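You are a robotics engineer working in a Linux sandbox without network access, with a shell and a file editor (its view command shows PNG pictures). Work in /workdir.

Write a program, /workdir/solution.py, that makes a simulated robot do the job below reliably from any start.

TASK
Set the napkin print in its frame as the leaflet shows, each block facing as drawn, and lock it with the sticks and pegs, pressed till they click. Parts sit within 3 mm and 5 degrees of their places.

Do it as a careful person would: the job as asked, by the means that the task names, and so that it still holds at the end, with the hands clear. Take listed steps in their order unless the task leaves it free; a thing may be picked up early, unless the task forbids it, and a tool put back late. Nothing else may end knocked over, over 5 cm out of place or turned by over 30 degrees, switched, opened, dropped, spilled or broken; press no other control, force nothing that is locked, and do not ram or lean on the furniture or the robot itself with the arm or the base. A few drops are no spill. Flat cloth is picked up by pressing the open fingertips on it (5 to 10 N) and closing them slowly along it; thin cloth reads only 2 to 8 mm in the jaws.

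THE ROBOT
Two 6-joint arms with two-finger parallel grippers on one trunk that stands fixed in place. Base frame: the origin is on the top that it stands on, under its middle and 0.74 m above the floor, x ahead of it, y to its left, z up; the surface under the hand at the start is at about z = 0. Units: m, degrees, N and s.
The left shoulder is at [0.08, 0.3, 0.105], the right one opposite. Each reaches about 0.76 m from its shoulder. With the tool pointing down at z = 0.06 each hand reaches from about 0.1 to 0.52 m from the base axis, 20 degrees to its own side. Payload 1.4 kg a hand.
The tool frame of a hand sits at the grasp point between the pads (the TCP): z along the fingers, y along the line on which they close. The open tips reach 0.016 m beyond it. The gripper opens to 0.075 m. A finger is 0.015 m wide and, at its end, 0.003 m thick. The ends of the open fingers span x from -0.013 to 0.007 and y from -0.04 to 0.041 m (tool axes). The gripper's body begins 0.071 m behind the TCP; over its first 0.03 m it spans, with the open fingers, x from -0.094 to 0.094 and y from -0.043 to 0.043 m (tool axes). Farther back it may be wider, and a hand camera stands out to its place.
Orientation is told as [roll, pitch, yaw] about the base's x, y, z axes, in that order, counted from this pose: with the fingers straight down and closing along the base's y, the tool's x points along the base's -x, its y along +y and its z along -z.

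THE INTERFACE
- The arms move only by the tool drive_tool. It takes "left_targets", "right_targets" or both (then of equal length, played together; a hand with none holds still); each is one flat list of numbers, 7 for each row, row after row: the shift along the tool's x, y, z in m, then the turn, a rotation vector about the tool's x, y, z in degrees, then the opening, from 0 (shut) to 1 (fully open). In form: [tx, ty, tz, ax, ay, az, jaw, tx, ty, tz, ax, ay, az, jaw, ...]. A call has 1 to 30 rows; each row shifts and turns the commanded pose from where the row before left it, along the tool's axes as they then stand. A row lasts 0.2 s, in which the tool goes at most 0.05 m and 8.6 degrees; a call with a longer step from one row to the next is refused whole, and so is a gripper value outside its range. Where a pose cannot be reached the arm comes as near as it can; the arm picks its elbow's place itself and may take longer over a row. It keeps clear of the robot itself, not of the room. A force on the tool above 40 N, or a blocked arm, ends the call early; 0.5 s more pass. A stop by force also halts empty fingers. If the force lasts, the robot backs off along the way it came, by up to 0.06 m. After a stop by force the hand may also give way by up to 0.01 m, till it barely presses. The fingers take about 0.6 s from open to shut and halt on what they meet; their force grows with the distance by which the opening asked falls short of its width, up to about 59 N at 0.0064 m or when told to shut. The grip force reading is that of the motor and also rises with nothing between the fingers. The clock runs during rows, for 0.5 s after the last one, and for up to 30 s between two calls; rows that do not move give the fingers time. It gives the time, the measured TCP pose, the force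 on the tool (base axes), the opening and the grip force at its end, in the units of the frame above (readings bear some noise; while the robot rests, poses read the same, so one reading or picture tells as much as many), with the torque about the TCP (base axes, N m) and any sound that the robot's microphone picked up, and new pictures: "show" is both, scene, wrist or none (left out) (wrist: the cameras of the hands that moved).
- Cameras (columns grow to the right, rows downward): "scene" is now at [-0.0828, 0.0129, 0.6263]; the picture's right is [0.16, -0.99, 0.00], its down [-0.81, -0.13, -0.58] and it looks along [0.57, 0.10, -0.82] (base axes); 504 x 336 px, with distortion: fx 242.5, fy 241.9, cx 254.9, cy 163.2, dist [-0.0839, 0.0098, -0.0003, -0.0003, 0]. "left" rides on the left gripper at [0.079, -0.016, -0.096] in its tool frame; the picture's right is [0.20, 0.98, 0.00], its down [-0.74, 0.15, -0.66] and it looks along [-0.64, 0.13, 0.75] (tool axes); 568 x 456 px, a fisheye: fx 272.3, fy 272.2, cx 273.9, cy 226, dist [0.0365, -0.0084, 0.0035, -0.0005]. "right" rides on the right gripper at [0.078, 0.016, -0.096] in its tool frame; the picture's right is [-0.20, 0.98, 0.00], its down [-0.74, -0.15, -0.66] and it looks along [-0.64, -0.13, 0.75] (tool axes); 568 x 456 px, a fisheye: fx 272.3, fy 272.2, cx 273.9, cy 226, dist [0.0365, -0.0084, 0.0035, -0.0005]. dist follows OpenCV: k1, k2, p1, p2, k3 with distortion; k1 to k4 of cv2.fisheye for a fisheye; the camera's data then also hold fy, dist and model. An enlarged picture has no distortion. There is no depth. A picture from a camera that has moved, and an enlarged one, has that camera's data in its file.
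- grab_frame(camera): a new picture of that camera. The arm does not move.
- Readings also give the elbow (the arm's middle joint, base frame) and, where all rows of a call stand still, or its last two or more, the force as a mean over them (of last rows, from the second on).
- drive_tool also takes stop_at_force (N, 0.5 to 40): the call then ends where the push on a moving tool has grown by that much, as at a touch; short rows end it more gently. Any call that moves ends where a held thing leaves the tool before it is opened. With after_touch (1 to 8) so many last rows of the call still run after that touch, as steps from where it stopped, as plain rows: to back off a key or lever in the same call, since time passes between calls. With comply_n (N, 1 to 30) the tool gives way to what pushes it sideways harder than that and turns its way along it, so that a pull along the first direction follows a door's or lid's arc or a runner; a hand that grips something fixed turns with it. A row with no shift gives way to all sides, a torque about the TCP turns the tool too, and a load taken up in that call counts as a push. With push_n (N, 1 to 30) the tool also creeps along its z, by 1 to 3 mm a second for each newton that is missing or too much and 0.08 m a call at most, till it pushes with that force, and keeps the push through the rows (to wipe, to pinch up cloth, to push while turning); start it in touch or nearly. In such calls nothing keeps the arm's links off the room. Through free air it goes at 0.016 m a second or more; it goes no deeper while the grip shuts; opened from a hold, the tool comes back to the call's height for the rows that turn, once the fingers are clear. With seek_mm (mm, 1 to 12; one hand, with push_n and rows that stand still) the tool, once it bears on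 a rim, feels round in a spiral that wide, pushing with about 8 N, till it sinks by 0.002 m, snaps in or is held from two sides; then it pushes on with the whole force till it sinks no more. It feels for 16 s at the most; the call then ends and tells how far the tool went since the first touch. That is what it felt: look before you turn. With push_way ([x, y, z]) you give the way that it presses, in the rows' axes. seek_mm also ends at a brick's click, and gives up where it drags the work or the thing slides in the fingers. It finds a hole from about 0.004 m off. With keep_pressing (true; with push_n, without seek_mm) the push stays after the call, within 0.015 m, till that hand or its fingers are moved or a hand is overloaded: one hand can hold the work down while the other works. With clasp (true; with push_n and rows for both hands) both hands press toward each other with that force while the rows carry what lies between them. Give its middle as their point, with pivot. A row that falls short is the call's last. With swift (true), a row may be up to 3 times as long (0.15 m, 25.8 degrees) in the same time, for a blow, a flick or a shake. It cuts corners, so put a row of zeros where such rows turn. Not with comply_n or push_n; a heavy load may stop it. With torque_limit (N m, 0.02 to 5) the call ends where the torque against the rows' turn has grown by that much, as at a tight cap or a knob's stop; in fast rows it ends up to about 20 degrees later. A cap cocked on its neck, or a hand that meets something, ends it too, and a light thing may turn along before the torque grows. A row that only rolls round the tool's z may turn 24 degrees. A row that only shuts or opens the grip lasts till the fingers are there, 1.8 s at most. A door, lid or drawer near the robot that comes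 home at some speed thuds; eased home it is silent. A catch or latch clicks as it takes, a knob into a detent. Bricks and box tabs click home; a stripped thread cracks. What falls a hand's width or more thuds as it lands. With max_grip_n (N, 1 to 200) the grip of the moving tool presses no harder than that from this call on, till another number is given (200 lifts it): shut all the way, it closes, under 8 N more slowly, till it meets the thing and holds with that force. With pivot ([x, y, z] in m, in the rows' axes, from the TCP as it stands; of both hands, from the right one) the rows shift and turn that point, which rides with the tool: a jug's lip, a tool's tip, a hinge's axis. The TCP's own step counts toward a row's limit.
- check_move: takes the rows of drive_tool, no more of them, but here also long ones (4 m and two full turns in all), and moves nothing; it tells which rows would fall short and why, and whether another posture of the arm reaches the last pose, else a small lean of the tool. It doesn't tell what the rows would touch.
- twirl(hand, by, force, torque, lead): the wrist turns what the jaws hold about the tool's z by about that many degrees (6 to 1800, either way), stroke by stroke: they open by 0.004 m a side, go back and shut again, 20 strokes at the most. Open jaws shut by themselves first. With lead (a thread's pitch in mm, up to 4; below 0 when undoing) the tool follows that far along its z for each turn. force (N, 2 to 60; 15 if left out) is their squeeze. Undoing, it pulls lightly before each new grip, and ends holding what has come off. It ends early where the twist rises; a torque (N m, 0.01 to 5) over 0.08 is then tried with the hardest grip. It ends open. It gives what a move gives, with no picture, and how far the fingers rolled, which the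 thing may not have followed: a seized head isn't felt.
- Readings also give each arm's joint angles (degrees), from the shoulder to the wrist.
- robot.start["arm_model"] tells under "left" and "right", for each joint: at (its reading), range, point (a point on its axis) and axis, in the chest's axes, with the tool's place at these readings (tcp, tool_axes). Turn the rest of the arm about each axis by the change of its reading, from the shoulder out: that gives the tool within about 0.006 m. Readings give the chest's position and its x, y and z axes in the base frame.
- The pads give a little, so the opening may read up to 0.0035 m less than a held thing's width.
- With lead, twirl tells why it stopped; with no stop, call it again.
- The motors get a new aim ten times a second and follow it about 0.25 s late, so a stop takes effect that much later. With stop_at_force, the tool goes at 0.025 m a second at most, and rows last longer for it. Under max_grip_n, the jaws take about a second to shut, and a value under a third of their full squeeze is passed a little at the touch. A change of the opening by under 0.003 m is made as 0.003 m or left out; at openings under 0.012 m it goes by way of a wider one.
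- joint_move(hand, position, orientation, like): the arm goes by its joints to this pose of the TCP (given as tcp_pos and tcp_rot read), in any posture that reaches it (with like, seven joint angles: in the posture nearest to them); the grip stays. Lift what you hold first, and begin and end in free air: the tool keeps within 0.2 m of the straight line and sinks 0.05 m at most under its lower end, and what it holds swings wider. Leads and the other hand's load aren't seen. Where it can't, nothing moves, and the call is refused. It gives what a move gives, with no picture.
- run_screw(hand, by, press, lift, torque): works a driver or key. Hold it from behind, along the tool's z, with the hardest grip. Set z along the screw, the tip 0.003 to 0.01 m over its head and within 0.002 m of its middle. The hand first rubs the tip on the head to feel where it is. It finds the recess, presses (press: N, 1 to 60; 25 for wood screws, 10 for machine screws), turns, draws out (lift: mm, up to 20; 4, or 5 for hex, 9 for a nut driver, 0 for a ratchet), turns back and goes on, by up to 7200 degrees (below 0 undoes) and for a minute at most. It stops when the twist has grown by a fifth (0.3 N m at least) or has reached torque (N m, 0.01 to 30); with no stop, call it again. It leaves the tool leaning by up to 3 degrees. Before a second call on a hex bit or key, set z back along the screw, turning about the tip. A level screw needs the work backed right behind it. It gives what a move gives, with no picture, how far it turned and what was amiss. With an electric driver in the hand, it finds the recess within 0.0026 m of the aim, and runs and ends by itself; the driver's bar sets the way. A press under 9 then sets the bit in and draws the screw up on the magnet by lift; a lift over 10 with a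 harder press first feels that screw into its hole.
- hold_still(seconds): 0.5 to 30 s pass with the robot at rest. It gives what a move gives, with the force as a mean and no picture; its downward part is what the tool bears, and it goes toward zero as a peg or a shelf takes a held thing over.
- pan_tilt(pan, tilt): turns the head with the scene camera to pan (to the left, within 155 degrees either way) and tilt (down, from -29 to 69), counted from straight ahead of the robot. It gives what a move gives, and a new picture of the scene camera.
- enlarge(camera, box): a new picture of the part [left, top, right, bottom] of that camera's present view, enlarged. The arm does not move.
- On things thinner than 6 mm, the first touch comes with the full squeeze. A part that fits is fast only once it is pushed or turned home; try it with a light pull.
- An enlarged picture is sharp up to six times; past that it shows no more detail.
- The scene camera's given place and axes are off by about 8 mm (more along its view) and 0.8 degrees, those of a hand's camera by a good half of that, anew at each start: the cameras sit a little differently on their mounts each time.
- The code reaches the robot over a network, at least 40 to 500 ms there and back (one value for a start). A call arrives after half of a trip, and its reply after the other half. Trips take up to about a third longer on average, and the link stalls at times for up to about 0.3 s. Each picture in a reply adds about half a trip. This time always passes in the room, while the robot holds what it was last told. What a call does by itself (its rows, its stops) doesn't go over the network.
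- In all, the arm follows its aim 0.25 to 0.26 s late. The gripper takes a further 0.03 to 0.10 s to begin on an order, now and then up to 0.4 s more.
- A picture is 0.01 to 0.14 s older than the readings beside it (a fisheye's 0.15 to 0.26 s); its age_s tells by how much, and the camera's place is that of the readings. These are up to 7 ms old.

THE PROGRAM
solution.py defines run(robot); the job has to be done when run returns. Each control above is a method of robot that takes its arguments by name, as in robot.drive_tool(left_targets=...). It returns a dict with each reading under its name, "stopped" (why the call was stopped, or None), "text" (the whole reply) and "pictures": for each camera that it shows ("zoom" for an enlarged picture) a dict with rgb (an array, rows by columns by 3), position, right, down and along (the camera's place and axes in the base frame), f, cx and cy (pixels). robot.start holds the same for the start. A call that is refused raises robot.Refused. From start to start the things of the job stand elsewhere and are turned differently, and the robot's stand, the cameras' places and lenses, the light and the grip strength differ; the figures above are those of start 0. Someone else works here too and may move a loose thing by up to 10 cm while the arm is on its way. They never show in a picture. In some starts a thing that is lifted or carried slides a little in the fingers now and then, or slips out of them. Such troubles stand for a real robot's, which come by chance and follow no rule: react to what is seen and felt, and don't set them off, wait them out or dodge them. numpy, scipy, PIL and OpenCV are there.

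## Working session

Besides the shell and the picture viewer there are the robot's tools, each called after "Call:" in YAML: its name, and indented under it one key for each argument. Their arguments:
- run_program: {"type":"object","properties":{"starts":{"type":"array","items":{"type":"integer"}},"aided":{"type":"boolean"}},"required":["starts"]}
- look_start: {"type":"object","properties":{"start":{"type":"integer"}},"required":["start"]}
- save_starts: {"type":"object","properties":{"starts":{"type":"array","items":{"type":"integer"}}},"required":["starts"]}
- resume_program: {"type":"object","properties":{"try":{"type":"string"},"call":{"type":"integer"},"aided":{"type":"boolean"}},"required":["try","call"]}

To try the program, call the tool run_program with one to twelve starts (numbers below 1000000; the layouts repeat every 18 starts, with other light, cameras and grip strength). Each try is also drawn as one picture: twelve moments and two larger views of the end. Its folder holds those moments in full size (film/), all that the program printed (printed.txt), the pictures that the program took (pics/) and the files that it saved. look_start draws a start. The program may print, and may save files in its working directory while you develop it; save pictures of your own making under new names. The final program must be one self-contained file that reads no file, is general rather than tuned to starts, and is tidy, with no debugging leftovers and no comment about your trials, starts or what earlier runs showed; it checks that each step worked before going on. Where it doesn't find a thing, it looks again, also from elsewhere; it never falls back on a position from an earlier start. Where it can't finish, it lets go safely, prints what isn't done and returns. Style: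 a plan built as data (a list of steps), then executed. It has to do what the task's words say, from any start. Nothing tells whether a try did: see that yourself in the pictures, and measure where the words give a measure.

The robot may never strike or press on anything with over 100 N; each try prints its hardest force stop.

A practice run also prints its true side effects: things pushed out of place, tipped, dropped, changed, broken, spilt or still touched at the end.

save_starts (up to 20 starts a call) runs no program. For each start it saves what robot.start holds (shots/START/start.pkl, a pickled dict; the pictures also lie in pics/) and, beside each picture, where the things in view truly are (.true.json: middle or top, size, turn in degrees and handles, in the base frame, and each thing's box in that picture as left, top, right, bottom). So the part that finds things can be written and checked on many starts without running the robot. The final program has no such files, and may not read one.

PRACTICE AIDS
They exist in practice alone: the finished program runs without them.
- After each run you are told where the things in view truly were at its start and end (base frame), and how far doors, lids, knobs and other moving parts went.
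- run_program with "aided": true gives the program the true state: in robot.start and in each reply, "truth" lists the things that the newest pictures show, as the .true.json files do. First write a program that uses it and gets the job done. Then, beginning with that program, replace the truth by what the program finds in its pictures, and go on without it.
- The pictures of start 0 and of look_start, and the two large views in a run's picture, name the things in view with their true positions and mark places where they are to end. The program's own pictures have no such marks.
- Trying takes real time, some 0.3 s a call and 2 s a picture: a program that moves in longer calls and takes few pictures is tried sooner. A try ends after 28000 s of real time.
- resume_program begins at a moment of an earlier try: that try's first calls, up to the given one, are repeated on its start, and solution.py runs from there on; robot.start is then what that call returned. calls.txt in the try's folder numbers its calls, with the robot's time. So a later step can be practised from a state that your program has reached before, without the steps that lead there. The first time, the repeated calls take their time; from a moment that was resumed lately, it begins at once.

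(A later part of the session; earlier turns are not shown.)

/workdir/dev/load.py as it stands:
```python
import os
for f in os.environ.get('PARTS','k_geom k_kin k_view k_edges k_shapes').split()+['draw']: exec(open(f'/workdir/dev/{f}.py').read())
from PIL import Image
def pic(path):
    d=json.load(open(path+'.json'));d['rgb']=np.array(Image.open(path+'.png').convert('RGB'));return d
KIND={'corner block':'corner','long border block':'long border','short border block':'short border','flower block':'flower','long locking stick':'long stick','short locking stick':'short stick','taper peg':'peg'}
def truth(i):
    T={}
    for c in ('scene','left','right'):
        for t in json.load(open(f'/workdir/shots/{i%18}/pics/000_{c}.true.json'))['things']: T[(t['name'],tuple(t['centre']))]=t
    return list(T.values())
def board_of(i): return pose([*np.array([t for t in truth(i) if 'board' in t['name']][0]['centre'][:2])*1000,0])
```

```bash
cd /workdir; cat dev/k_hand.py dev/k_run.py dev/k_steps.py dev/x1.py
```

```text
class Trouble(Exception):
    """A step did not go as planned."""


class Defeat(Exception):
    """The job cannot be finished."""


# A finger's cross sections from its tip back: z, the x of its slanted edge, and its inner and outer y.
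FINGER = ((17, -6, 0, 2.8), (-11, -31, 1, 7.7), (-49, -96, 2, 22), (-71, -96, 2, 8))
FINGER_FRONT, TIP, WIDE_OPEN = 6.5, 17.0, 75.0
HAND_BODY = [box((-94, -43, -150), (6, 43, -71)), box((-100, -56, -230), (12, 56, -150)), box((6, -40, -130), (95, 40, -88))]
BODY_CORNERS = np.vstack([solid.corners for solid in HAND_BODY])


@functools.cache
def finger_solids(opening):
    return [Solid([(x, side * (opening / 2 + y), z) for z, back, *ys in pair for x in (back, FINGER_FRONT) for y in ys])
            for side in (1, -1) for pair in zip(FINGER, FINGER[1:])]


@functools.cache
def gripper_points(opening):
    """Points all over the gripper, to test it for room."""
    points = []
    for z in (TIP, 13, 8, 3, -3, -11, -20, -30, -40, -49, -60):
        back, *ys = (np.interp(-z, [-row[0] for row in FINGER], [row[i] for row in FINGER]) for i in (1, 2, 3))
        xs = np.linspace(back, FINGER_FRONT, min(6, math.ceil((FINGER_FRONT - back) / 6) + 1))
        points += [(x, side * (opening / 2 + y), z) for x in xs for y in ys for side in (1, -1)]
    for solid in HAND_BODY:
        grid = np.linspace(solid.corners.min(0), solid.corners.max(0), 4).T
        points += [p for p in itertools.product(*grid) if solid.distance(np.array(p)) > -1]
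    return np.array(points)


def finger_outline(opening):
    rows = []
    for out in (Y, -Y):
        def line(start, end, side, facing, weight, count):
            a, b = (np.array([x, out[1] * (opening / 2 + y), z]) for x, y, z in (start, end))
            rows.append(edge(a, b, side, facing, BRIGHTER, weight, np.linalg.norm(b - a) / count))

        line((6.5, -0.1, 14), (6.5, 2.1, -35), -out, [out], 1, 16)
        line((5.6, 3.2, 14), (5.6, 7.6, -10.8), out, [-out], 1, 8)
        line((5.6, 7.6, -10.8), (5.8, 21.8, -45), out, [-out], 1, 8)
        line((-8.3, -0.1, 14), (-34, 1.15, -14), -out, [-out], 1, 8)
        line((4.5, -0.1, 16), (-5.3, -0.1, 16), -out, [-out], 0.7, 8)
        line((5.9, 0.6, 16), (5.9, 2.2, 16), Z, (), 3, 3)
    return Shape(rows, finger_solids(opening)[:1])


class Calibration:
    """Where an arm's tool truly is for given joint readings, as a Kalman filter.

    The unknowns, six of each: the joints' offsets, their sag under load, their play, and the pose of the arm's base.
    """

    PLAY = np.array([0.25, 0.12, 0.12, 0.15, 0.2, 0.25])

    def __init__(self, linkage):
        self.linkage, self.state = linkage, np.zeros(24)
        self.cover = np.diag(np.concatenate([[3.0] * 6, [0.3] * 6, self.PLAY, [10.0, 10.0, 5.0], [1.0] * 3]) ** 2)

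    def base(self):
        return nudged(pose(self.linkage.base), self.state[18:]) @ pose(-self.linkage.base)

    def true_joints(self, joints):
        offset, sag, play = self.state[:18].reshape(3, 6)
        return joints + offset + sag * self.linkage.loads(joints) + play

    def tool(self, joints):
        return self.base() @ self.linkage.forward(self.true_joints(joints))

    def joints_for(self, T, near):
        """The readings that put the tool at T; they are exact for postures like `near`."""
        return self.linkage.inverse(inv(self.base()) @ T) - (self.true_joints(near) - near)

    def limits(self):
        """The least and the greatest readings that the joints reach; their stops are met at the true angles."""
        offset = self.state[:6]
        return self.linkage.low - np.minimum(offset, 0), self.linkage.high - np.maximum(offset, 0)

    def margin(self, joints):
        """How far the nearest joint is from its limit."""
        low, high = self.limits()
        return np.nan_to_num(np.minimum(joints - low, high - joints).min(-1), nan=-90.0)

    def slopes(self, joints):
        points, axes = self.linkage.hinges(self.true_joints(joints))
        base, tip = self.base(), self.tool(joints)[:3, 3]
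        points, axes = carry(base, np.vstack([points, [self.linkage.base] * 3])), np.vstack([axes @ base[:3, :3].T, X, Y, Z])
        turns = np.column_stack([np.radians(np.cross(axes, tip - points)), axes]).T
        own = turns[:, :6]
        return np.column_stack([own, own * self.linkage.loads(joints), own, np.eye(6)[:, :3], turns[:, 6:]])

    def moved(self, travel):
        kept = np.ones(24)
        kept[12:18] = np.exp(-np.abs(travel) / 3 - 0.05)
        self.state *= kept
        self.cover *= np.outer(kept, kept)
        self.cover[12:18, 12:18] += np.diag(self.PLAY ** 2 * (1 - kept[12:18] ** 2))

    def doubt(self, joints):
        """The covariance of the tool's pose as one picture would tell it."""
        slopes = self.slopes(joints)
        return slopes @ self.cover @ slopes.T + inv(spread(0.15, 0.08))

    def learn(self, joints, seen, information):
        """Takes in the tool's pose as seen; `information` is what the picture added to `doubt`."""
        before = self.state.copy()
        for _ in range(3):
            slopes, doubt = self.slopes(joints), self.doubt(joints)
            gain = self.cover @ slopes.T @ inv(doubt)
            self.state = before + gain @ (difference(seen, self.tool(joints)) + slopes @ (self.state - before))
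        self.cover -= gain @ (doubt - inv(inv(doubt) + information)) @ gain.T
        self.cover = (self.cover + self.cover.T) / 2


class Hand:
    """One arm with its gripper and camera. It is told true poses, and corrects for its errors and its friction."""

    STICTION = np.array([0.17, 0.33, 0.28, 0.25, 0.2, 0.25])
    TREMOR = np.outer([0.8, -0.68, 0.56, -0.44, 0.32, -0.2, 0.1, 0], [0.55, 1, 1, 1, 0.7, 0.8])
    STIFFNESS = np.array([1.4, 1.4, 1.4, 0.18, 0.18, 0.18])

    def __init__(self, robot, side):
        self.robot, self.side = robot, side
        self.linkage = Linkage(robot.start["arm_model"][side], np.array(robot.start["chest position"]))
        self.calibration = Calibration(self.linkage)
        self.joints, self.heard = self.linkage.at, ""
        self.note(robot.start)
        self.mount = inv(self.linkage.forward(self.joints)) @ View(robot.start["pictures"][side]).pose
        self.jaw, self.held, self.grip, self.taken_at = WIDE_OPEN, None, None, None
        self.shunned = []
        self.forget_aim()

    def note(self, reply):
        axes = Rotation.from_euler("xyz", reply[f"{self.side}_tcp_rot"], degrees=True).as_matrix() @ DOWN
        joints = self.linkage.inverse(pose(np.array(reply[f"{self.side}_tcp_pos"]) * 1000, axes))
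        if np.isnan(joints).any():
            joints = np.array(reply[f"{self.side}_joint angles"])[self.linkage.used]
        self.calibration.moved(joints - self.joints)
        self.joints, self.width = joints, reply[f"{self.side}_width"] * 1000
        self.force = np.array(reply.get(f"{self.side}_mean force", reply[f"{self.side}_force"]))
        self.reply = reply
        self.heard += str(reply.get("heard", ""))

    def forget_aim(self):
        self.wanted, self.lead = self.joints, np.zeros(6)
        self.aim = self.linkage.forward(self.joints)

    @property
    def tool(self):
        return self.calibration.tool(self.joints)

    @property
    def goal(self):
        """Where the tool was last told to be."""
        return self.calibration.tool(self.wanted)

    def height_over(self, T):
        """How far the held part is above a pose."""
        return (self.tool @ self.grip - T)[2, 3]

    def posture(self, T):
        """The joint readings for a pose; the tool points farther outward where the reach asks for it."""
        outward = np.cross(unit((T[:3, 3] - self.linkage.base) * [1, 1, 0]), Z)
        low, high = self.calibration.limits()
        for lean in range(90):
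            leaning = turned(T, lean * outward)
            joints = self.calibration.joints_for(leaning, self.joints)
            if joints[3] < high[3] - 2:
                joints = self.calibration.joints_for(leaning, joints)
                return np.clip(joints, low + 1.5, high - 1.5)
        raise Trouble("a pose is out of reach")

    def targets(self, postures):
        poses = [self.aim, *map(self.linkage.forward, postures)]
        steps = [inv(A) @ B for A, B in zip(poses, poses[1:])]
        return {f"{self.side}_targets": [float(v) for T in steps for v in (*T[:3, 3] / 1000, *turn_of(T), self.jaw / WIDE_OPEN)]}

    def shun(self, T, cost):
        """Makes the planning avoid postures like the one for T."""
        self.shunned.append((self.calibration.joints_for(T, self.linkage.at), cost))

    def gets_to(self, T):
        """Asks the robot whether the arm can work at and around a pose without meeting the robot itself."""
        try:
            around = [self.posture(shifted(P, 5 * aside)) for P in (self.ascent(T, 60)[-1], T @ pose(-50 * Z), T) for aside in (X, Y, -X, -Y)]
            stops = [self.wanted, self.tucked(self.wanted), self.tucked(around[0]), around[0]]
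            way = [joints for a, b in zip(stops, stops[1:]) for joints in np.linspace(a, b, 7)[1:]] + around[1:]
            return "would meet" not in self.robot.check_move(**self.targets(way))["text"]
        except Trouble:
            return False
        except self.robot.Refused:
            return True

    def drive(self, aims, **options):
        for first in range(0, len(aims), 30):
            batch = aims[first:first + 30]
            self.note(self.robot.drive_tool(**self.targets(batch), **options))
            self.aim = self.linkage.forward(batch[-1])
            if self.reply["stopped"]:
                self.forget_aim()
                raise Trouble(f"the {self.side} arm was stopped: {self.reply['stopped']}")

    def play(self, postures, tremble=False, **options):
        """Moves through postures, one a row.

        Each aim leads its posture by the joints' friction. A fading tremor at the end shakes that friction out.
        """
        aims = []
        for joints in postures:
            self.lead = np.clip(self.lead + 4 * (joints - self.wanted), -self.STICTION, self.STICTION)
            self.wanted = joints
            aims.append(joints + self.lead)
        if tremble:
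            aims, self.lead = aims + list(self.wanted + self.TREMOR), np.zeros(6)
        self.drive(aims, **options)

    def anchor(self):
        """Commands the present posture outright, so that the rows, which are only steps, count from a known pose."""
        T, like = self.linkage.forward(self.wanted), np.array(self.reply[f"{self.side}_joint angles"])
        like[self.linkage.used] = self.wanted
        orientation = Rotation.from_matrix(T[:3, :3] @ DOWN).as_euler("xyz", degrees=True)
        self.note(self.robot.joint_move(hand=self.side, position=(T[:3, 3] / 1000).tolist(), orientation=orientation.tolist(), like=like.tolist()))
        self.aim, self.lead = T, np.zeros(6)

    def catch_up(self):
        """Mends, in free air, the error that rows leave behind when they fall short."""
        distance, rotation = apart(self.tool, self.goal)
        if distance > 40 or rotation > 15:
            self.forget_aim()
            raise Trouble(f"the {self.side} arm has not got there")
        if distance > 6 or rotation > 1.5:
            self.anchor()

    def swing_to(self, start, end, millimetres=30.0):
        """Postures on the way from one to another by the joints."""
        poses = [self.linkage.forward(start + (end - start) * share) for share in np.linspace(0, 1, 9)]
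        distance, rotation = np.max([apart(A, B) for A, B in zip(poses, poses[1:])], 0) * 8
        count = max(1, math.ceil(max(distance / millimetres, rotation / 6.5)))
        return list(np.linspace(start, end, count + 1)[1:])

    def way(self, poses, millimetres):
        """Postures on the straight lines from pose to pose."""
        postures = [self.posture(poses[0])]
        for start, end in zip(poses, poses[1:]):
            for T in between(start, end, 0.95 * millimetres, 6):
                postures += self.swing_to(postures[-1], self.posture(T), millimetres)
        return postures[1:]

    def ascent(self, T, rise):
        """The poses by which the tool rises from T; close to its shoulder it also gives way outward."""
        away = (T[:3, 3] - self.linkage.base) * [1, 1, 0]
        outward = min(150 - np.linalg.norm(away), rise - 10)
        if outward <= 0:
            return [T, shifted(T, rise * Z)]
        return [T, shifted(T, 10 * Z), shifted(T, rise * Z + outward * unit(away))]

    def tucked(self, joints):
        """A posture with the same heading and roll in which the arm is drawn in and the hand is high."""
        home = self.posture(pose(self.linkage.base + (190, 0, 130), DOWN))
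        return np.array([joints[0], *home[1:5], joints[5]])

    def move(self, *poses, step=12.0, **options):
        self.play(self.way([self.goal, *poses], step), **options)

    def settle(self, T):
        """Brings the tool to T in free air, by what the joints read."""
        self.move(T, step=8, tremble=True)
        for within in (1.0, 1.2, 1.4, 1.6, 1.9, 2.2, 2.6, 3.0, 3.5):
            off = max(apart(self.tool, self.goal))
            if off < within:
                return
            if off > 11:
                break
            self.lead = self.lead + 0.4 * (self.wanted - self.joints)
            self.lead /= max(1, np.abs(self.lead).max() / 1.2)
            self.drive(list(self.wanted + self.lead + self.TREMOR))
        raise Trouble(f"something is in the way of the {self.side} hand")

    def bear(self, force, posture=None, tremble=False):
        """Presses with a force at the fingertips: the joints' aims go as far beyond a posture as their softness asks."""
        posture = self.wanted if posture is None else posture
        points, axes = self.linkage.hinges(posture)
        levers = carry(self.linkage.forward(posture), TIP * Z) - points
        aim = posture + np.cross(axes, levers) @ force / 1000 / self.STIFFNESS
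        self.play(self.swing_to(self.wanted, aim, 4) + [aim] * 3, tremble)

    def press(self, T):
        """Presses straight down from the pose T, harder and harder, eases off, and tells whether something has clicked."""
        def upright():
            return self.posture(shifted(T, (self.tool - T)[2, 3] * Z))

        drift = np.zeros(6)
        for force in (10, 15, 20, 24, 28, 32):
            if "snap" not in self.heard:
                self.bear(-force * Z, upright() - drift)
                drift += 0.5 * (self.joints - upright())
        self.bear(0 * Z, upright())
        return "snap" in self.heard

    def open(self, millimetres, **options):
        self.jaw = float(np.clip(millimetres, 0, WIDE_OPEN))
        self.play([self.wanted], **options)

    def picture(self, box=None):
        if box is None:
            return View(self.robot.grab_frame(camera=self.side)["pictures"][self.side])
        return View(self.robot.enlarge(camera=self.side, box=[round(v) for v in box])["pictures"]["zoom"])

    def fingers(self):
        return [solid.moved(self.tool) for solid in finger_solids(round(self.width))]


def run(robot):
    job = Job(robot)
    try:
        job.prepare()
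        job.work(PLAN)
    except (Defeat, Trouble, robot.Refused) as reason:
        print(f"Stopping, as {reason}.")
    for _ in range(3):
        with contextlib.suppress(Trouble, robot.Refused):
            job.recover()
            break
    left = [step.name for step in PLAN if job.world is None or not job.is_done(step)]
    print(f"Not done: {', '.join(left)}." if left else "The print is set and locked.")


@dataclass(frozen=True)
class Step:
    """One part's place in the frame's axes."""
    name: str
    kind: str
    x: float
    y: float
    yaw: float = 0.0

    @property
    def pose(self):
        height = 16.5 if self.kind == "peg" else SHAPES[self.kind].half[2]
        return pose((self.x, self.y, FLOOR + height), turn(self.yaw * Z))

    def likenesses(self):
        """The turns of the part that make no difference."""
        return [np.eye(3), *turn(180 * np.eye(3))] if "stick" in self.kind else [np.eye(3)]


# The leaflet, row by row from the far side; the print is packed into the frame's far left corner.
PLAN = [
    Step("far left corner", "corner", 49.5, 73.5, -90),
    Step("far border", "long border", 49.5, 13.5, -90),
    Step("far right corner", "corner", 49.5, -46.5, 180),
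    Step("left border", "short border", 13.5, 73.5, 0),
    Step("flower", "flower", 13.5, 13.5, -90),
    Step("right border", "short border", 13.5, -46.5, 180),
    Step("near left corner", "corner", -22.5, 73.5, 0),
    Step("near border", "long border", -22.5, 13.5, 90),
    Step("near right corner", "corner", -22.5, -46.5, 90),
    Step("short stick", "short stick", 13.5, -63.5, 0),
    Step("long stick", "long stick", -39.5, 0, 90),
    Step("near peg", "peg", *HOLES[0, :2]),
    Step("right peg", "peg", *HOLES[1, :2]),
]


import pickle, time, traceback, os
np.set_printoptions(suppress=True,precision=1,linewidth=170)
NP=[0];LOG=open('log.txt','w');CALLS=[0]
def say(*a): print(*a,file=LOG,flush=True)
def show(W,g,name=''):
    k=2 if g.view.size[0]<700 else 1;im=cv2.resize(g.view.rgb,None,fx=k,fy=k,interpolation=cv2.INTER_CUBIC);back=inv(g.camera)
    items=[(s,T,(0,255,0),W.screens(g,landmarks=False)) for s,T in W.landmarks()]+[(p.shape,p.pose,(0,255,255),W.screens(g,[p])) for p in W.parts]
    for shape,T,col,sc in items:
        rows,_=visible_edges(g.view,shape,back@T,sc)
        for u in g.view.pixels(carry(back@T,rows[:,POINT])): cv2.circle(im,tuple(np.rint(((u+.5)*k-.5)*16).astype(int)),12,col,-1,cv2.LINE_AA,4)
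    NP[0]+=1;cv2.imwrite(f'v{NP[0]:03d}.jpg',im[...,::-1]);return f'v{NP[0]:03d}'
def snap(J):
    r=J.robot;J.robot=None
    for h in J.hands: h.robot=None;h.reply={k:v for k,v in h.reply.items() if k!='pictures'}
    def flat(o):
        if isinstance(o,Part): return ('Part',{**o.__dict__,'step':PLAN.index(o.step) if o.step else None})
        return o
    W=J.world
    d=dict(head=W.head,scene={k:v for k,v in J.scene.__dict__.items() if k not in ('rgb','log','valid')},board=W.board,robot=[s.corners for s in W.robot],leaflet=W.leaflet.corners,parts=[flat(p) for p in W.parts],busy=J.hands.index(J.busy) if J.busy else None,
      hands=[dict(state=h.calibration.state,cover=h.calibration.cover,mount=h.mount,joints=h.joints,wanted=h.wanted,lead=h.lead,aim=h.aim,jaw=h.jaw,width=h.width,shunned=h.shunned) for h in J.hands],link=LINK[0])
    pickle.dump(d,open(f's{CALLS[0]:04d}.pkl','wb'));J.robot=r
    for h in J.hands: h.robot=r
LINK=[None]
LIMIT=1100
class Enough(BaseException): pass
class Spy:
    def __init__(s,r): s.r=r;s.start=r.start;s.Refused=r.Refused;s.keys=set(r.start);LINK[0]={k:v for k,v in r.start.items()}
    def __getattr__(s,n):
        def f(**k):
            try: x=getattr(s.r,n)(**k)
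            except s.Refused as e: CALLS[0]+=1;say('      REFUSED',CALLS[0],n,e);raise
            CALLS[0]+=1
            if n=='check_move' and 'every row' not in x['text'] and 'would meet' not in x['text']: say('      check',CALLS[0],x['text'][:230])
            for key in set(x)-s.keys:
                if not any(w in key for w in ('mean','joints allow','would fall short',' times; ','taken','every row','stopped in row','stops so far')): say('      NEW',CALLS[0],key,str(x[key])[:150])
            if x['stopped']: say('      STOP',CALLS[0],x['stopped'])
            if CALLS[0]>=LIMIT: raise Enough
            return x
        return f
def wrapf(owner,name,after):
    f=getattr(owner,name) if not isinstance(owner,dict) else owner[name]
    def g(*a,**k):
        pre=after(None,*a,**{n:v for n,v in k.items() if n in ('tremble',)}) 
        try: r=f(*a,**k)
        except BaseException as e: say('   !!',name,repr(e));raise
        if pre: pre(r)
        return r
    setattr(owner,name,g) if not isinstance(owner,dict) else owner.__setitem__(name,g)
def _gl(_,W,h):
    t=h.tool
    def p(g): W.last=g;say('      glance',h.side[0],CALLS[0],round(g.match,2),difference(h.tool,t))
    return p
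def _ex(_,W,g,p):
    T=p.pose;return lambda m:say('    examine',p.kind,round(m,2),difference(p.pose,T),'' if p.ink_known else 'ink?',show(W,g))
def _cg(_,J,h):
    T=h.grip;return lambda m:say('    grip',round(m,2),difference(h.grip,T),'w',round(h.width,1),show(J.world,J.world.last))
def _pick(_,J,p,hop):
    T=p.pose@hop.grasp;say('  pick',p.kind,hop.hand.side,'cost',round(hop.cost,1),'at',p.pose[:3,3],'lean',round(angle(T[:3,2],-Z)),round(angle((hop.release@hop.grasp)[:3,2],-Z)),'tip',carry(T,TIP*Z)[2].round(1),'to',(inv(J.world.frame)@hop.release)[:3,3],'final' if hop.rest is None else 'stage')
def _cp(_,J,h,p,step): return lambda r:say('    misfit',step.name,J.misfit(p,step))
def _fetch(_,J,step): snap(J);say('FETCH',step.name,'call',CALLS[0],'t',max(h.reply['time'] for h in J.hands),'cpu',round(time.process_time()))
def _push(_,J,p,*a): snap(J);say('PUSH',p.step.name,a,'call',CALLS[0])
def _fp(_,W,g,s): return lambda r:say('SURVEY',CALLS[0],'missing',dict(W.missing()),'placed',sum(p.step is not None for p in W.parts),show(W,g))
def _bear(_,h,f,post=None,**k):
    post=h.wanted if post is None else post
    return lambda r:say('      bear',f,'tip off',carry(h.tool,TIP*Z)-carry(h.calibration.tool(post),TIP*Z),'force',h.force,h.heard,(inv(JOB[0].world.frame)@h.tool@h.grip)[:3,3] if h.held else '',h.tool[2,3].round(1))
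def _ff(_,h): return lambda r:say('  fingers',round(r.match,2))
def _mv(_,h,*P,**k):
    return lambda r:(say('      moved',difference(h.tool,P[-1])) if h.held and h.held.kind in('peg','long stick') and h.tool[2,3]<80 else None)
def _pl(_,h,P,tremble=False):
    P=list(P);w=P[-1] if P else h.wanted
    return lambda r:(say('        tremble',CALLS[0],np.array2string(h.joints-w,precision=2),difference(h.tool,h.calibration.tool(w))[:3],'q',w.round()) if tremble and VERBOSE else None)
VERBOSE=False
def _st(h,T,*a,f=Hand.settle,**k):
    try: f(h,T,*a,**k)
    except Trouble: say('   settle off',CALLS[0],difference(h.tool,T),'q',h.joints,'want',h.posture(T),h.reply['text'][:300].replace('\n',' '));raise
Hand.settle=_st
def _gt(_,h,T): return lambda r:None if r else say('  barred',h.side,T[:3,3],h.calibration.joints_for(T,h.linkage.at).round())
def _ho(_,h,T): return lambda r:say('      height over',round(r,1),(h.tool@h.grip-T)[:2,3])
def _sh(_,h): return lambda r:h.held and say('      shaken',h.tool[2,3].round(1),(inv(JOB[0].world.frame)@h.tool@h.grip)[:3,3])
JOB=[None]
def _cu(_,J,h): return lambda g:setattr(J.world,'last',g)
def _sp(_,J,h,*a):
    T=h.tool@h.grip
    def p(m): h.held.pose=h.tool@h.grip;say('    sight',round(m,2),round(J.world.last.match,2),difference(h.held.pose,T),show(J.world,J.world.last))
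    return p
def _sw(_,J,p): say('SWEEP',p.kind,p.pose[:3,3],'call',CALLS[0])
def _ch(_,J,tools,costs,*a): return lambda r:say('    chose',r[0].side,a[2],carry(tools[r[1]],TIP*Z),'z',tools[r[1]][:3,2]*100,'y',tools[r[1]][:3,1]*100,round(costs[r[1]],1))
def _an(_,h):
    T=h.tool;return lambda r:say('    anchor',h.side,CALLS[0],difference(T,h.goal),'->',difference(h.tool,h.goal))
def _cup(_,h): say('      lag',np.array(apart(h.tool,h.goal)))
for o,n,a in ((Hand,'catch_up',_cup),(Job,'sweep',_sw),(Arms,'choose',_ch),(Hand,'anchor',_an),(Arms,'close_up',_cu),(Job,'sight_peg',_sp),(Hand,'height_over',_ho),(Hand,'gets_to',_gt),(Hand,'play',_pl),(World,'glance',_gl),(World,'examine',_ex),(Job,'check_grip',_cg),(Job,'pick',_pick),(Job,'check_place',_cp),(Job,'fetch',_fetch),(Job,'push',_push),(Job,'press',_push),(globals(),'find_parts',_fp),(Hand,'bear',_bear),(globals(),'find_fingers',_ff),(Hand,'shun',lambda _,h,T,c:None)): wrapf(o,n,a)
_run=run;RESUME='/workdir/runs/041_start235/s0514.pkl'
def restore(J):
    d=pickle.load(open(RESUME,'rb'));CALLS[0]=int(RESUME[-8:-4]);W=J.world=World(d['board']);W.robot=[Solid(c) for c in d['robot']];W.leaflet=Solid(d['leaflet'])
    W.parts=[Part(**{**p,'step':None if p['step'] is None else PLAN[p['step']]}) for _,p in d['parts']];J.busy=None if d['busy'] is None else J.hands[d['busy']]
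    W.head,J.scene=d.get('head'),d.get('scene') and View.__new__(View)
    if J.scene: J.scene.__dict__.update(d['scene'])
    else: J.pending=True
    for h,x in zip(J.hands,d['hands']):
        h.calibration.state,h.calibration.cover=x.pop('state'),x.pop('cover');h.__dict__.update(x)
def _w(J,plan,f=Job.work):
    JOB[0]=J
    pass
    f(J,plan)
Job.work=_w
def run(robot):
    r=Spy(robot)
    if RESUME: r.start=LINK[0]=pickle.load(open(RESUME,'rb'))['link'];Job.prepare=restore
    try: _run(r)
    except Enough: pass
    except Exception: say(traceback.format_exc());raise
    print('calls',CALLS[0],'cpu',round(time.process_time()))
```

```bash
cd /workdir; cat dev/k_world.py; cat dev/rp.py
```

```text
SEEN = 0.52


@dataclass(eq=False)
class Part:
    """A block, stick or peg; `step` is set once it is in the frame.

    `variants` holds the turns that leave a block's outline as it is, each with the evidence that its ink lies so.
    """
    kind: str
    pose: np.ndarray
    step: "Step" = None
    variants: list = None
    looks: int = 0
    pushes: int = 0
    locked: bool = False

    @property
    def shape(self):
        return SHAPES[self.kind]

    @property
    def ink_known(self):
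        return all(R[2, 2] > 0.5 or score < -8 for R, score in self.variants or ())

    def solids(self):
        return [solid.moved(self.pose) for solid in self.shape.solids]


@dataclass
class Glance:
    """A picture with the true pose of its camera."""
    view: View
    camera: np.ndarray
    hand: Hand = None
    match: float = 0.0
    blinds: list = ()


class World:
    """What is known of the board and the things on it."""

    def __init__(self, board):
        self.board, self.frame = board, board @ FRAME_ON_BOARD
        self.parts, self.robot, self.leaflet, self.head = [], ROBOT_STAND, None, None
        self.tops = [box((-300, -900, -30), (900, 900, 0))] + [solid.moved(T) for shape, T in self.landmarks() for solid in shape.solids]

    def landmarks(self):
        return [(BOARD, self.board), (FRAME, self.frame)]

    def furniture(self):
        return [self.leaflet, DRESS_FORM.moved(self.board)]

    def obstacles(self, but=None):
        return self.tops + self.robot + self.furniture() + self.part_solids(but)

    def part_solids(self, but=None):
        return [solid for part in self.parts if part is not but for solid in part.solids()]

    def part_for(self, step):
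        return next((part for part in self.parts if part.step is step), None)

    def missing(self):
        return collections.Counter(step.kind for step in PLAN) - collections.Counter(part.kind for part in self.parts)

    def within_bounds(self, points):
        """Whether points of the table's plane lie where a part may be."""
        x, y, _ = np.moveaxis(carry(inv(self.board), points), -1, 0)
        result = (points[..., 0] > 50) & (np.abs(y) < BOARD_HALF[1] + 160) & (x < BOARD_HALF[0] + np.where(y > 235, 30, 110))
        for solid in [*self.robot, self.leaflet]:
            result[result] = solid.distance(points[result] + Z) > 0
        return result

    def dropped(self, part, T, way):
        """T moved along a downward direction to the lowest place at which the part is not sunk into anything."""
        shifts = np.outer(np.arange(30, -36, -0.75), way / -way[2])
        room = clearance(carry(T, part.shape.skin) + shifts[:, None], self.tops + self.part_solids(part), 1.0)
        T = shifted(T, shifts[np.argmax(room > -1.5)])
        return shifted(T, 1.2 * way / way[2])

    def in_frame(self, point):
        return bool(np.all(np.abs(carry(inv(self.frame), point)[:2]) < FRAME_INNER))

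    def ground(self, point):
        """The height of the top under a point."""
        on_board = carry(inv(self.board), point)[:2]
        if self.in_frame(point):
            return BOARD_TOP + FLOOR
        if np.all((on_board > RACK_LOW[:2]) & (on_board < RACK_HIGH[:2])):
            return RACK_HIGH[2]
        return BOARD_TOP if np.all(np.abs(on_board) < BOARD_HALF) else 0.0

    def rested(self, kind, T):
        """The nearest pose in which a part lies plainly on the top under it."""
        if kind == "peg":
            return pose((*T[:2, 3], self.ground(T[:3, 3])), turn(heading(T[:3, 2]) * Z)) @ PEG_LYING
        face = nearest_axis(T[2, :3])
        height = self.ground(T[:3, 3]) + abs(SHAPES[kind].half @ face)
        return pose((*T[:2, 3], height), turn(swing(T[:3, :3] @ face, Z)) @ T[:3, :3])

    def screens(self, glance, but=(), landmarks=True):
        """The solids, in a camera's axes, that may hide something from it."""
        hand, back = glance.hand, inv(glance.camera)
        if hand and hand.held:
            hand.held.pose = glance.camera @ inv(hand.mount) @ hand.grip
        result = [(solid.moved(back), 0.5) for part in self.parts if part not in but for solid in part.solids()]
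        if landmarks:
            result += [(solid.moved(back @ T), -0.5) for shape, T in self.landmarks() for solid in shape.solids]
        if hand:
            result += [(solid.moved(inv(hand.mount)), 0.8) for solid in finger_solids(round(hand.width))]
        return result + [(solid.moved(back), 0.8) for solid in glance.blinds]

    def glance(self, hand):
        """Takes a picture with a hand's camera and corrects the arm by the board and the frame in it."""
        glance = Glance(hand.picture(), hand.tool @ hand.mount, hand)
        view, tool, screens = glance.view, hand.tool, self.screens(glance, landmarks=False)
        origin = pose(tool[:3, 3])
        group = Group([(shape, inv(origin) @ T) for shape, T in self.landmarks()])
        expected = inv(glance.camera) @ origin
        axes = np.kron(np.eye(2), glance.camera[:3, :3])
        doubt = hand.calibration.doubt(hand.joints)
        prior = axes.T @ inv(doubt) @ axes
        found = fit(view, group, expected, prior, screens, (8, 4, 3))
        if found.match < 0.55 or np.trace(doubt[:3, :3]) > 25:
            start = slide_to_edges(view, group, expected, screens, 51)
            found = max(found, fit(view, group, start, prior, screens, (12, 8, 5, 3), expected), key=by_match)
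        if found.match > 0.45:
            seen = origin @ inv(found.pose) @ inv(hand.mount)
            hand.calibration.learn(hand.joints, seen, axes @ found.information @ axes.T)
            glance.camera, glance.match = hand.tool @ hand.mount, found.match
        return glance

    def locate(self, glance, part, T, millimetres, degrees, reaches=(10, 5, 3), axes=np.eye(3), anchor=None):
        """Fits a part in a picture, starting from the pose T, which may be off by so much along and about `axes`."""
        back = inv(glance.camera)
        found = fit(glance.view, part.shape, back @ T, spread(millimetres, degrees, back[:3, :3] @ axes),
                    self.screens(glance, [part]), reaches, None if anchor is None else back @ anchor)
        found.pose = glance.camera @ found.pose
        return found

    def levelled(self, glance, part, found):
        """A sighting, or in its stead one of the part lying plainly on a top where that is as likely."""
        found.pose = tidied(part.kind, found.pose)
        flat = self.rested(part.kind, found.pose)
        under_middle = min(self.ground(flat[:3, 3] + 5 * way) for way in (X, -X, Y, -Y))
        even = under_middle >= max(map(self.ground, carry(flat, part.shape.corners * 1.1)))
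        unpropped = even * (0.2 if "stick" in part.kind else 0.1)
        if angle(flat[2, :3], found.pose[2, :3]) < 12:
            flat = self.dropped(part, pose(found.pose[:3, 3], flat), found.pose[:3, 3] - glance.camera[:3, 3])
            if abs(self.rested(part.kind, flat)[2, 3] - flat[2, 3]) < 1.5:
                resting = self.locate(glance, part, self.rested(part.kind, flat), (4, 4, 0.3), (0.2, 0.2, 6), (4, 3))
                if resting.match > found.match - 0.05 - unpropped:
                    return Sighting(tidied(part.kind, resting.pose), max(resting.match, found.match), resting.count)
        if part.kind != "peg":
            found.match -= unpropped
        return found

    def size_up(self, glance, part, T):
        """Fits a part of which only a rough pose is known, and sets it on what lies under it."""
        sight = T[:3, 3] - glance.camera[:3, 3]
        found = self.locate(glance, part, self.dropped(part, T, sight), (8, 8, 2), 8, (6, 4, 3))
        found = self.locate(glance, part, self.dropped(part, tidied(part.kind, found.pose), sight), (8, 8, 0.5), 8, (3,))
        return self.levelled(glance, part, found)

    def still_there(self, glance, part):
        """Whether a part shows where it was; one that is in the frame is followed if it has been shifted a little."""
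        def sighting(shift):
            return self.locate(glance, part, shifted(part.pose, shift), (2, 2, 0.5), (1, 1, 3), (4, 3))

        found = sighting(0 * X)
        if found.match > 0.62 and max(apart(found.pose, part.pose)) < 4:
            if part.step is None:
                self.orient(glance, part)
            return True
        if part.step is None:
            return False
        if part.kind == "peg":
            head = glance.view.pixels(carry(inv(glance.camera) @ part.pose, part.shape.paint[part.shape.paint[:, 2] > 10]))
            return part.locked or glance.view.sample(head, np.float32(Search(glance).colours(self.board)["gold"])).mean() > 0.4
        shifts = [self.frame[:3, :2] @ (x, y) for x, y in itertools.product((-12, -8, -4, 0, 4), repeat=2)]
        best = max(map(sighting, shifts), key=by_match)
        if best.match > max(0.6, found.match + 0.1):
            part.pose, part.pushes = best.pose, 0
        return best.match > 0.45

    def examine(self, glance, part):
        """Looks for a part at and around its last known pose; returns how well it was seen."""
        found = self.levelled(glance, part, self.locate(glance, part, part.pose, (3, 3, 1.5), (3, 3, 5)))
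        if found.match < 0.72:
            search = Search(glance)
            rows, columns = np.indices(glance.view.valid.shape)
            near = np.linalg.norm(search.at_height(np.dstack([columns, rows]), part.pose[2, 3]) - part.pose[:3, 3], axis=-1) < 16
            lift = (self.ground(part.pose[:3, 3]) - BOARD_TOP) * Z
            for T in search.peaks(part.shape, [[shifted(T, lift) for T in poses] for poses in lying_poses(part.kind)], near, 6):
                other = self.size_up(glance, part, T)
                if other.evidence > found.evidence + 4 and other.match > found.match + 0.04:
                    found, part.variants = other, None
        if found.match > SEEN:
            part.pose = found.pose
            self.orient(glance, part)
        return found.match

    def orient(self, glance, part):
        """Weighs anew on which face of a block the ink is, and how it is turned there."""
        if not isinstance(part.shape, Block):
            return
        half = part.shape.half
        variants = part.variants or [(R, 0) for R in Rotation.create_group("O").as_matrix() if np.allclose(np.abs(R) @ half, half, atol=1)]
        sightings = [self.locate(glance, part, part.pose @ pose(axes=R), (1, 1, 0.3), 1, (3,)) for R, _ in variants]
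        scores = np.array([max(score, -16) + found.evidence for (_, score), found in zip(variants, sightings)])
        leanings = [2 * (np.trace(R) > 2) - 5 * (found.pose[2, 2] < -0.7) for (R, _), found in zip(variants, sightings)]
        best = np.argmax(scores + leanings)
        if np.trace(variants[best][0]) < 2:
            part.pose = sightings[best].pose
        part.variants = [(variants[best][0].T @ R, score - scores[best]) for (R, _), score in zip(variants, scores)]


def face_up(face):
    return turn(180 * X if face[2] < -0.9 else swing(face, Z))


def tidied(kind, T):
    """Of the poses in which a part looks the same, the one by which it is known."""
    if kind == "peg":
        return pose(T[:3, 3], turn(heading(T[:3, 2]) * Z) @ turn(angle(T[:3, 2], Z) * Y))
    if "stick" in kind and T[2, 2] < -0.7:
        return T @ pose(axes=turn(180 * X))
    return T


def find_fingers(hand):
    """Measures where a hand's camera sits, from its open fingers in its picture."""
    nominal, outline = inv(hand.mount), finger_outline(round(hand.width))
    whole = hand.picture()
    starts = [slide_to_edges(whole, outline, nominal, (), 33, (0,), (size,)) for size in np.linspace(0.85, 1.15, 11)]
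    middle = whole.pixels(carry(nominal, (0, 0, -4)))
    enlarged = hand.picture([*middle - 115, *middle + 115])
    found = max((fit(enlarged, outline, pose(T[:3, 3], nominal), spread(5, 0.4), (), (12, 8, 5, 3), nominal) for T in starts), key=by_match)
    return Sighting(inv(found.pose), found.match)
"""offline replay: J=state(run,call); g=seen(J,run,picname,width)"""
import os,pickle,json,glob
os.environ['PARTS']='k_geom k_kin k_view k_edges k_shapes k_hand k_world k_find k_plan k_steps k_job'
exec(open('/workdir/dev/load.py').read())
np.set_printoptions(suppress=True,precision=1,linewidth=170)
class Fake:
    class Refused(Exception): pass
    def __init__(s,start): s.start=start;s.next=None
    def grab_frame(s,camera): return {'pictures':{camera:s.next}}
    def check_move(s,**k): return {'text':''}
def state(run,call):
    d=pickle.load(open(f'/workdir/runs/{run}/s{call:04d}.pkl','rb'));J=Job(Fake(d['link']))
    W=J.world=World(d['board']);W.robot=[Solid(c) for c in d['robot']];W.leaflet=Solid(d['leaflet'])
    W.parts=[Part(**{**p,'step':None if p['step'] is None else PLAN[p['step']]}) for _,p in d['parts']];J.busy=None if d['busy'] is None else J.hands[d['busy']]
    W.head=d.get('head')
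    for h,x in zip(J.hands,d['hands']):
        h.nominal=h.mount;h.calibration.state,h.calibration.cover=x.pop('state'),x.pop('cover');h.__dict__.update(x)
    return J
def seen(J,path,width):
    p=pic(path);h=J.hands['right' in os.path.basename(path)];q=h.linkage.inverse(View(p).pose@inv(h.nominal))
    h.calibration.moved(q-h.joints);h.joints=q;h.width=width;J.robot.next=p
    return J.world.glance(h)
def show(W,g,name,k=2):
    im=cv2.resize(g.view.rgb,None,fx=k,fy=k,interpolation=cv2.INTER_CUBIC);back=inv(g.camera)
    items=[(s,T,(0,255,0),W.screens(g,landmarks=False)) for s,T in W.landmarks()]+[(p.shape,p.pose,(0,255,255),W.screens(g,[p])) for p in W.parts]
    for shape,T,col,sc in items:
        rows,_=visible_edges(g.view,shape,back@T,sc)
        for u in g.view.pixels(carry(back@T,rows[:,POINT])): cv2.circle(im,tuple(np.rint(((u+.5)*k-.5)*16).astype(int)),12,col,-1,cv2.LINE_AA,4)
    cv2.imwrite(name,im[...,::-1])
```

```bash
cd /workdir; cat dev/k_edges.py dev/k_geom.py
```

```text
class Solid:
    """A convex body."""

    def __init__(self, corners):
        hull = ConvexHull(corners)
        self.corners = np.asarray(corners, float)[hull.vertices]
        self.planes = np.unique(hull.equations.round(6), axis=0)
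        self.middle = self.corners.mean(0)
        self.radius = np.linalg.norm(self.corners - self.middle, axis=1).max()

    def moved(self, T):
        result = copy.copy(self)
        result.corners, result.middle, result.planes = carry(T, self.corners), carry(T, self.middle), self.planes @ inv(T)
        return result

    def distance(self, points):
        return (points @ self.planes[:, :3].T + self.planes[:, 3]).max(-1)

    def hides(self, eye, points, grow):
        start = self.planes[:, :3] @ eye + self.planes[:, 3] - grow
        slope = (points - eye) @ self.planes[:, :3].T
        cross = -start / np.where(np.abs(slope) < 1e-9, 1e-9, slope)
        enter = np.where(slope < 0, cross, 0).max(-1)
        leave = np.where(slope >= 0, cross, 1).min(-1)
        return enter < leave


def box(low, high):
    return Solid(list(itertools.product(*zip(low, high))))


def clearance(points, solids, far=12.0):
    """How near each set of points comes to any of the solids, up to `far`."""
    result, flat = np.full(len(points), far), points.reshape(-1, 3)
    owner = np.repeat(np.arange(len(points)), points.shape[1])
    order = np.argsort(flat[:, 2])
    flat, owner = flat[order], owner[order]
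    least, most = flat.min(0), flat.max(0)
    for solid in solids:
        low, high = solid.corners.min(0) - far, solid.corners.max(0) + far
        if np.all(low < most) and np.all(high > least):
            below = flat[:np.searchsorted(flat[:, 2], high[2])]
            near = np.flatnonzero(np.all((below > low) & (below < high), 1))
            np.minimum.at(result, owner[near], solid.distance(flat[near]))
    return result


ANY = (0.0, 0.0, 0.0)
BRIGHTER = (1.0, 1.0, 1.0)
DARKER = (-1.0, -1.0, -1.0)


def edge(start, end, side, facing=(), contrast=ANY, weight=1.0, spacing=3.0, inset=0.5):
    """Samples along a straight edge, one row each.

    The edge shows when every direction in `facing` points at the camera. `contrast` is how the
    colour changes when crossing it toward `side`: in one given way, or in either of two.
    """
    start, end = np.array(start, float), np.array(end, float)
    count = max(1, round(np.linalg.norm(end - start) / spacing))
    points = start + np.outer((np.arange(count) + inset) / (count - 1 + 2 * inset), end - start)
    facing = np.ravel([*facing, ANY, ANY][:2])
    rest = np.concatenate([unit(end - start), unit(side), facing, np.resize(unit(contrast), 6), [weight]])
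    return np.column_stack([points, np.tile(rest, (count, 1))])


POINT, ALONG, SIDE, FACE_A, FACE_B = (slice(i, i + 3) for i in range(0, 15, 3))
CONTRASTS, WEIGHT = slice(15, 21), 21


def box_edges(low, high, weight=1.0, spacing=3.0, outward=ANY):
    rows, limits = [], np.array([low, high], float)
    for axis in range(3):
        a, b = (axis + 1) % 3, (axis + 2) % 3
        for i, j in itertools.product((0, 1), repeat=2):
            ends = limits.copy()
            ends[:, a], ends[:, b] = limits[i, a], limits[j, b]
            first, second = np.eye(3)[a] * (2 * i - 1), np.eye(3)[b] * (2 * j - 1)
            for facing, side, contrast, share in (((first, second), first - second, ANY, 0.5),
                                                  ((first, -second), second, outward, 1), ((-first, second), first, outward, 1)):
                rows.append(edge(*ends, side, facing, contrast, weight * share, spacing, 1.0))
    return np.vstack(rows)


@dataclass
class Sighting:
    """A shape's pose in a camera's axes, with how well its edges matched."""
    pose: np.ndarray
    match: float = 0.0
    count: int = 0
    shown: float = 0.0
    information: np.ndarray = None

    @property
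    def evidence(self):
        return (self.match - 0.4) * self.count


def by_match(sighting):
    return sighting.match


def facing_edges(shape, T):
    """The edge samples of a shape at T that it does not itself hide from the camera."""
    eye = inv(T)[:3, 3]
    rows = shape.edges(eye)
    sight = eye - rows[:, POINT]
    rows = rows[((sight * rows[:, FACE_A]).sum(1) >= 0) & ((sight * rows[:, FACE_B]).sum(1) >= 0)]
    for solid in shape.solids if len(shape.solids) > 1 else ():
        rows = rows[~solid.hides(eye, rows[:, POINT], -0.4)]
    return rows


def visible_edges(view, shape, T, screens):
    """The edge samples of a shape at T that the camera can see, and what share of them that is."""
    rows = facing_edges(shape, T)
    total = max(len(rows), 1)
    rows = rows[view.inside(view.pixels(carry(T, rows[:, POINT])))]
    points = carry(T, rows[:, POINT])
    for solid, grow in screens:
        shown = ~solid.hides(np.zeros(3), points, grow)
        rows, points = rows[shown], points[shown]
    return rows, len(rows) / total


def project_edges(view, rows, T):
    points = carry(T, rows[:, POINT])
    at = view.pixels(points)
    along = unit(view.pixels(points + 0.2 * rows[:, ALONG] @ T[:3, :3].T) - at)
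    normal = along[:, ::-1] * [1, -1]
    side = view.pixels(points + 0.2 * rows[:, SIDE] @ T[:3, :3].T) - at
    return at, along, normal * np.where((normal * side).sum(1, keepdims=True) < 0, -1, 1)


def edge_response(rows, gradient):
    first, second = np.moveaxis(rows[:, CONTRASTS].reshape(len(rows), *[1] * (gradient.ndim - 2), 2, 3), -2, 0)
    response = np.maximum((gradient * first).sum(-1), (gradient * second).sum(-1))
    return np.where(np.any(first, -1), response, np.linalg.norm(gradient, axis=-1))


def find_edges(view, image, rows, T, reach):
    """For each sample, the offsets and strengths of the four best edges across it in the picture."""
    at, along, normal = project_edges(view, rows, T)
    steps = np.arange(-reach - 2, reach + 3)
    grid = (at[:, None, None] + steps[:, None, None] * normal[:, None, None]
            + np.array([-1.2, 0, 1.2])[:, None] * along[:, None, None])
    profile = view.sample(grid, image).mean(2)
    response = edge_response(rows, (profile[:, 2:] - profile[:, :-2]) / 2)
    before, peak, after = response[:, :-2], response[:, 1:-1], response[:, 2:]
    strength = np.where((peak > before) & (peak >= after), peak, 0)
    offset = steps[2:-2] + np.clip((before - after) / (2 * (before - 2 * peak + after) - 1e-9), -0.5, 0.5)
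    best = np.argsort(-strength, 1)[:, :4]
    strength, offset = np.take_along_axis(strength, best, 1), np.take_along_axis(offset, best, 1)
    return at, normal, offset, np.clip((strength - 0.012) / 0.07, 0, 1) * (0.6 + 0.4 * strength / (strength[:, :1] + 1e-6))


def nudged(T, step):
    return pose(T[:3, 3] + step[:3], turn(step[3:]) @ T[:3, :3])


def difference(T, reference):
    return np.concatenate([T[:3, 3] - reference[:3, 3], turn_of(T[:3, :3] @ reference[:3, :3].T)])


def edge_slopes(view, points, origin, normal):
    """How far each sample moves across its edge, in pixels, per millimetre and degree of the pose."""
    at = view.pixels(points)
    shift = np.stack([((view.pixels(points + 0.05 * axis) - at) * normal).sum(1) / 0.05 for axis in np.eye(3)], 1)
    return np.column_stack([shift, np.radians(np.cross(points - origin, shift))])


def fit(view, shape, T, prior, screens=(), reaches=(10, 5, 3), anchor=None):
    """Moves a shape from T (camera axes) onto its edges; `prior` is the information that holds it at `anchor`."""
    anchor, image = T if anchor is None else anchor, shape.image(view, np.linalg.norm(T[:3, 3]))
    for reach in reaches:
        rows, shown = visible_edges(view, shape, T, screens)
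        if len(rows) < 8:
            return Sighting(T, information=prior)
        at, normal, offsets, strengths = find_edges(view, image, rows, T, reach)
        slopes = edge_slopes(view, carry(T, rows[:, POINT]), T[:3, 3], normal)
        index, start, step = np.arange(len(rows)), T, np.zeros(6)
        away = difference(start, anchor)
        for scale in np.geomspace(0.6 * reach, max(0.7, 0.2 * reach), 6):
            errors = offsets - (slopes @ step)[:, None]
            merits = strengths / (1 + (errors / scale) ** 2) ** 2
            best = merits.argmax(1)
            weights = merits[index, best] * rows[:, WEIGHT] / max(scale, 1.0) ** 2
            information = (slopes * weights[:, None]).T @ slopes
            step = np.linalg.solve(information + prior, slopes.T @ (weights * offsets[index, best]) - prior @ away)
        T = nudged(start, step)
    close = (strengths * np.exp(-((offsets - (slopes @ step)[:, None]) / 1.5) ** 2)).max(1)
    return Sighting(T, float(np.average(close, weights=rows[:, WEIGHT])), len(rows), shown, information)


def spread(millimetres, degrees, axes=np.eye(3)):
    """The information matrix for given uncertainties along and about the columns of `axes`."""
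    result = np.zeros((6, 6))
    result[:3, :3] = axes @ np.diag(np.ones(3) / np.square(millimetres)) @ axes.T
    result[3:, 3:] = axes @ np.diag(np.ones(3) / np.square(degrees)) @ axes.T
    return result


def slide_to_edges(view, shape, T, screens=(), reach=40, spins=(-4, -2, 0, 2, 4), sizes=(0.96, 1, 1.04)):
    """A coarse search: the camera turn and range that lay most of a shape's edges on edges of the picture."""
    rows, _ = visible_edges(view, shape, T, screens)
    if len(rows) < 8:
        return T
    rows = rows[::max(1, len(rows) // 160)]
    smooth = cv2.GaussianBlur(shape.image(view, np.linalg.norm(T[:3, 3])), (0, 0), 1.3)
    gradients = np.dstack([cv2.Sobel(smooth, cv2.CV_32F, *way) / 8 for way in ((1, 0), (0, 1))]) * view.valid[..., None]
    sight = unit(carry(T, rows[:, POINT]).mean(0))
    middle = view.pixels(sight * 100)
    shifts = np.array(list(itertools.product(np.arange(-reach, reach + 1, 3), repeat=2)), float)
    turns = turn(np.degrees(np.cross(sight, view.rays(middle + shifts))))
    best = (-1, T)
    for spin, size in itertools.product(spins, sizes):
        trial = shifted(turned(T, sight * spin, sight * 0), sight * (size - 1) * np.linalg.norm(T[:3, 3]))
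        normal = project_edges(view, rows, trial)[2]
        at = view.pixels(np.einsum("sij,nj->nsi", turns, carry(trial, rows[:, POINT])))
        index = np.clip(np.rint(at), 0, view.size - 1).astype(int)
        found = gradients[index[..., 1], index[..., 0]]
        across = found[..., :3] * normal[:, None, :1] + found[..., 3:] * normal[:, None, 1:]
        score = rows[:, WEIGHT] @ np.clip(edge_response(rows, across), 0, 0.07)
        if score.max() > best[0]:
            best = (score.max(), pose(axes=turns[score.argmax()]) @ trial)
    return best[1]


import collections
import contextlib
import copy
import functools
import itertools
import math
from dataclasses import dataclass, field

import cv2
import numpy as np
from scipy.spatial import ConvexHull
from scipy.spatial.transform import Rotation

# Lengths are in millimetres and angles in degrees; poses are 4 x 4 matrices.
X, Y, Z = np.eye(3)
DOWN = np.diag([-1.0, 1.0, -1.0])


def unit(v):
    v = np.asarray(v, float)
    return v / (np.linalg.norm(v, axis=-1, keepdims=True) + 1e-12)


def turn(vector):
    vector = np.asarray(vector, float)
    return Rotation.from_rotvec(vector.reshape(-1, 3), degrees=True).as_matrix().reshape(*vector.shape, 3)


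def turn_of(matrix):
    return Rotation.from_matrix(matrix[..., :3, :3]).as_rotvec(degrees=True)


def pose(at=(0, 0, 0), axes=None):
    result = np.eye(4)
    result[:3, 3] = at
    if axes is not None:
        result[:3, :3] = axes[:3, :3]
    return result


def inv(T):
    return np.linalg.inv(T)


def carry(T, points):
    """Points moved by a pose, or by each of a stack of poses."""
    shift = T[:3, 3] if T.ndim == 2 else T[..., None, :3, 3]
    return np.asarray(points, float) @ np.swapaxes(T[..., :3, :3], -1, -2) + shift


def shifted(T, by):
    return pose(T[:3, 3] + by, T)


def turned(T, vector, about=None):
    about = T[:3, 3] if about is None else about
    R = turn(vector)
    return pose(about + R @ (T[:3, 3] - about), R @ T[:3, :3])


def angle(a, b):
    return math.degrees(math.acos(np.clip(unit(a) @ unit(b), -1, 1)))


def swing(a, b):
    """The least turn that takes direction a to direction b."""
    return unit(np.cross(a, b)) * angle(a, b)


def nearest_axis(v):
    index = np.abs(v).argmax()
    return np.eye(3)[index] * np.sign(v[index])


def nearest_like(T, reference):
    """The axes that lie along those of `reference` and are nearest to those of T."""
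    return reference[:3, :3] @ np.round(reference[:3, :3].T @ T[:3, :3])


def apart(A, B):
    return np.linalg.norm(A[:3, 3] - B[:3, 3]), np.linalg.norm(turn_of(A[:3, :3] @ B[:3, :3].T))


def wrap(degrees):
    return (degrees + 180) % 360 - 180


def heading(v):
    return math.degrees(math.atan2(v[1], v[0]))


def between(A, B, millimetres, degrees):
    """Poses on the straight way from A to B, in steps no longer than given."""
    distance, rotation = apart(A, B)
    count = max(1, math.ceil(max(distance / millimetres, rotation / degrees)))
    shift, vector = B[:3, 3] - A[:3, 3], turn_of(B[:3, :3] @ A[:3, :3].T)
    return [pose(A[:3, 3] + shift * share, turn(vector * share) @ A[:3, :3]) for share in np.arange(1, count + 1) / count]
```

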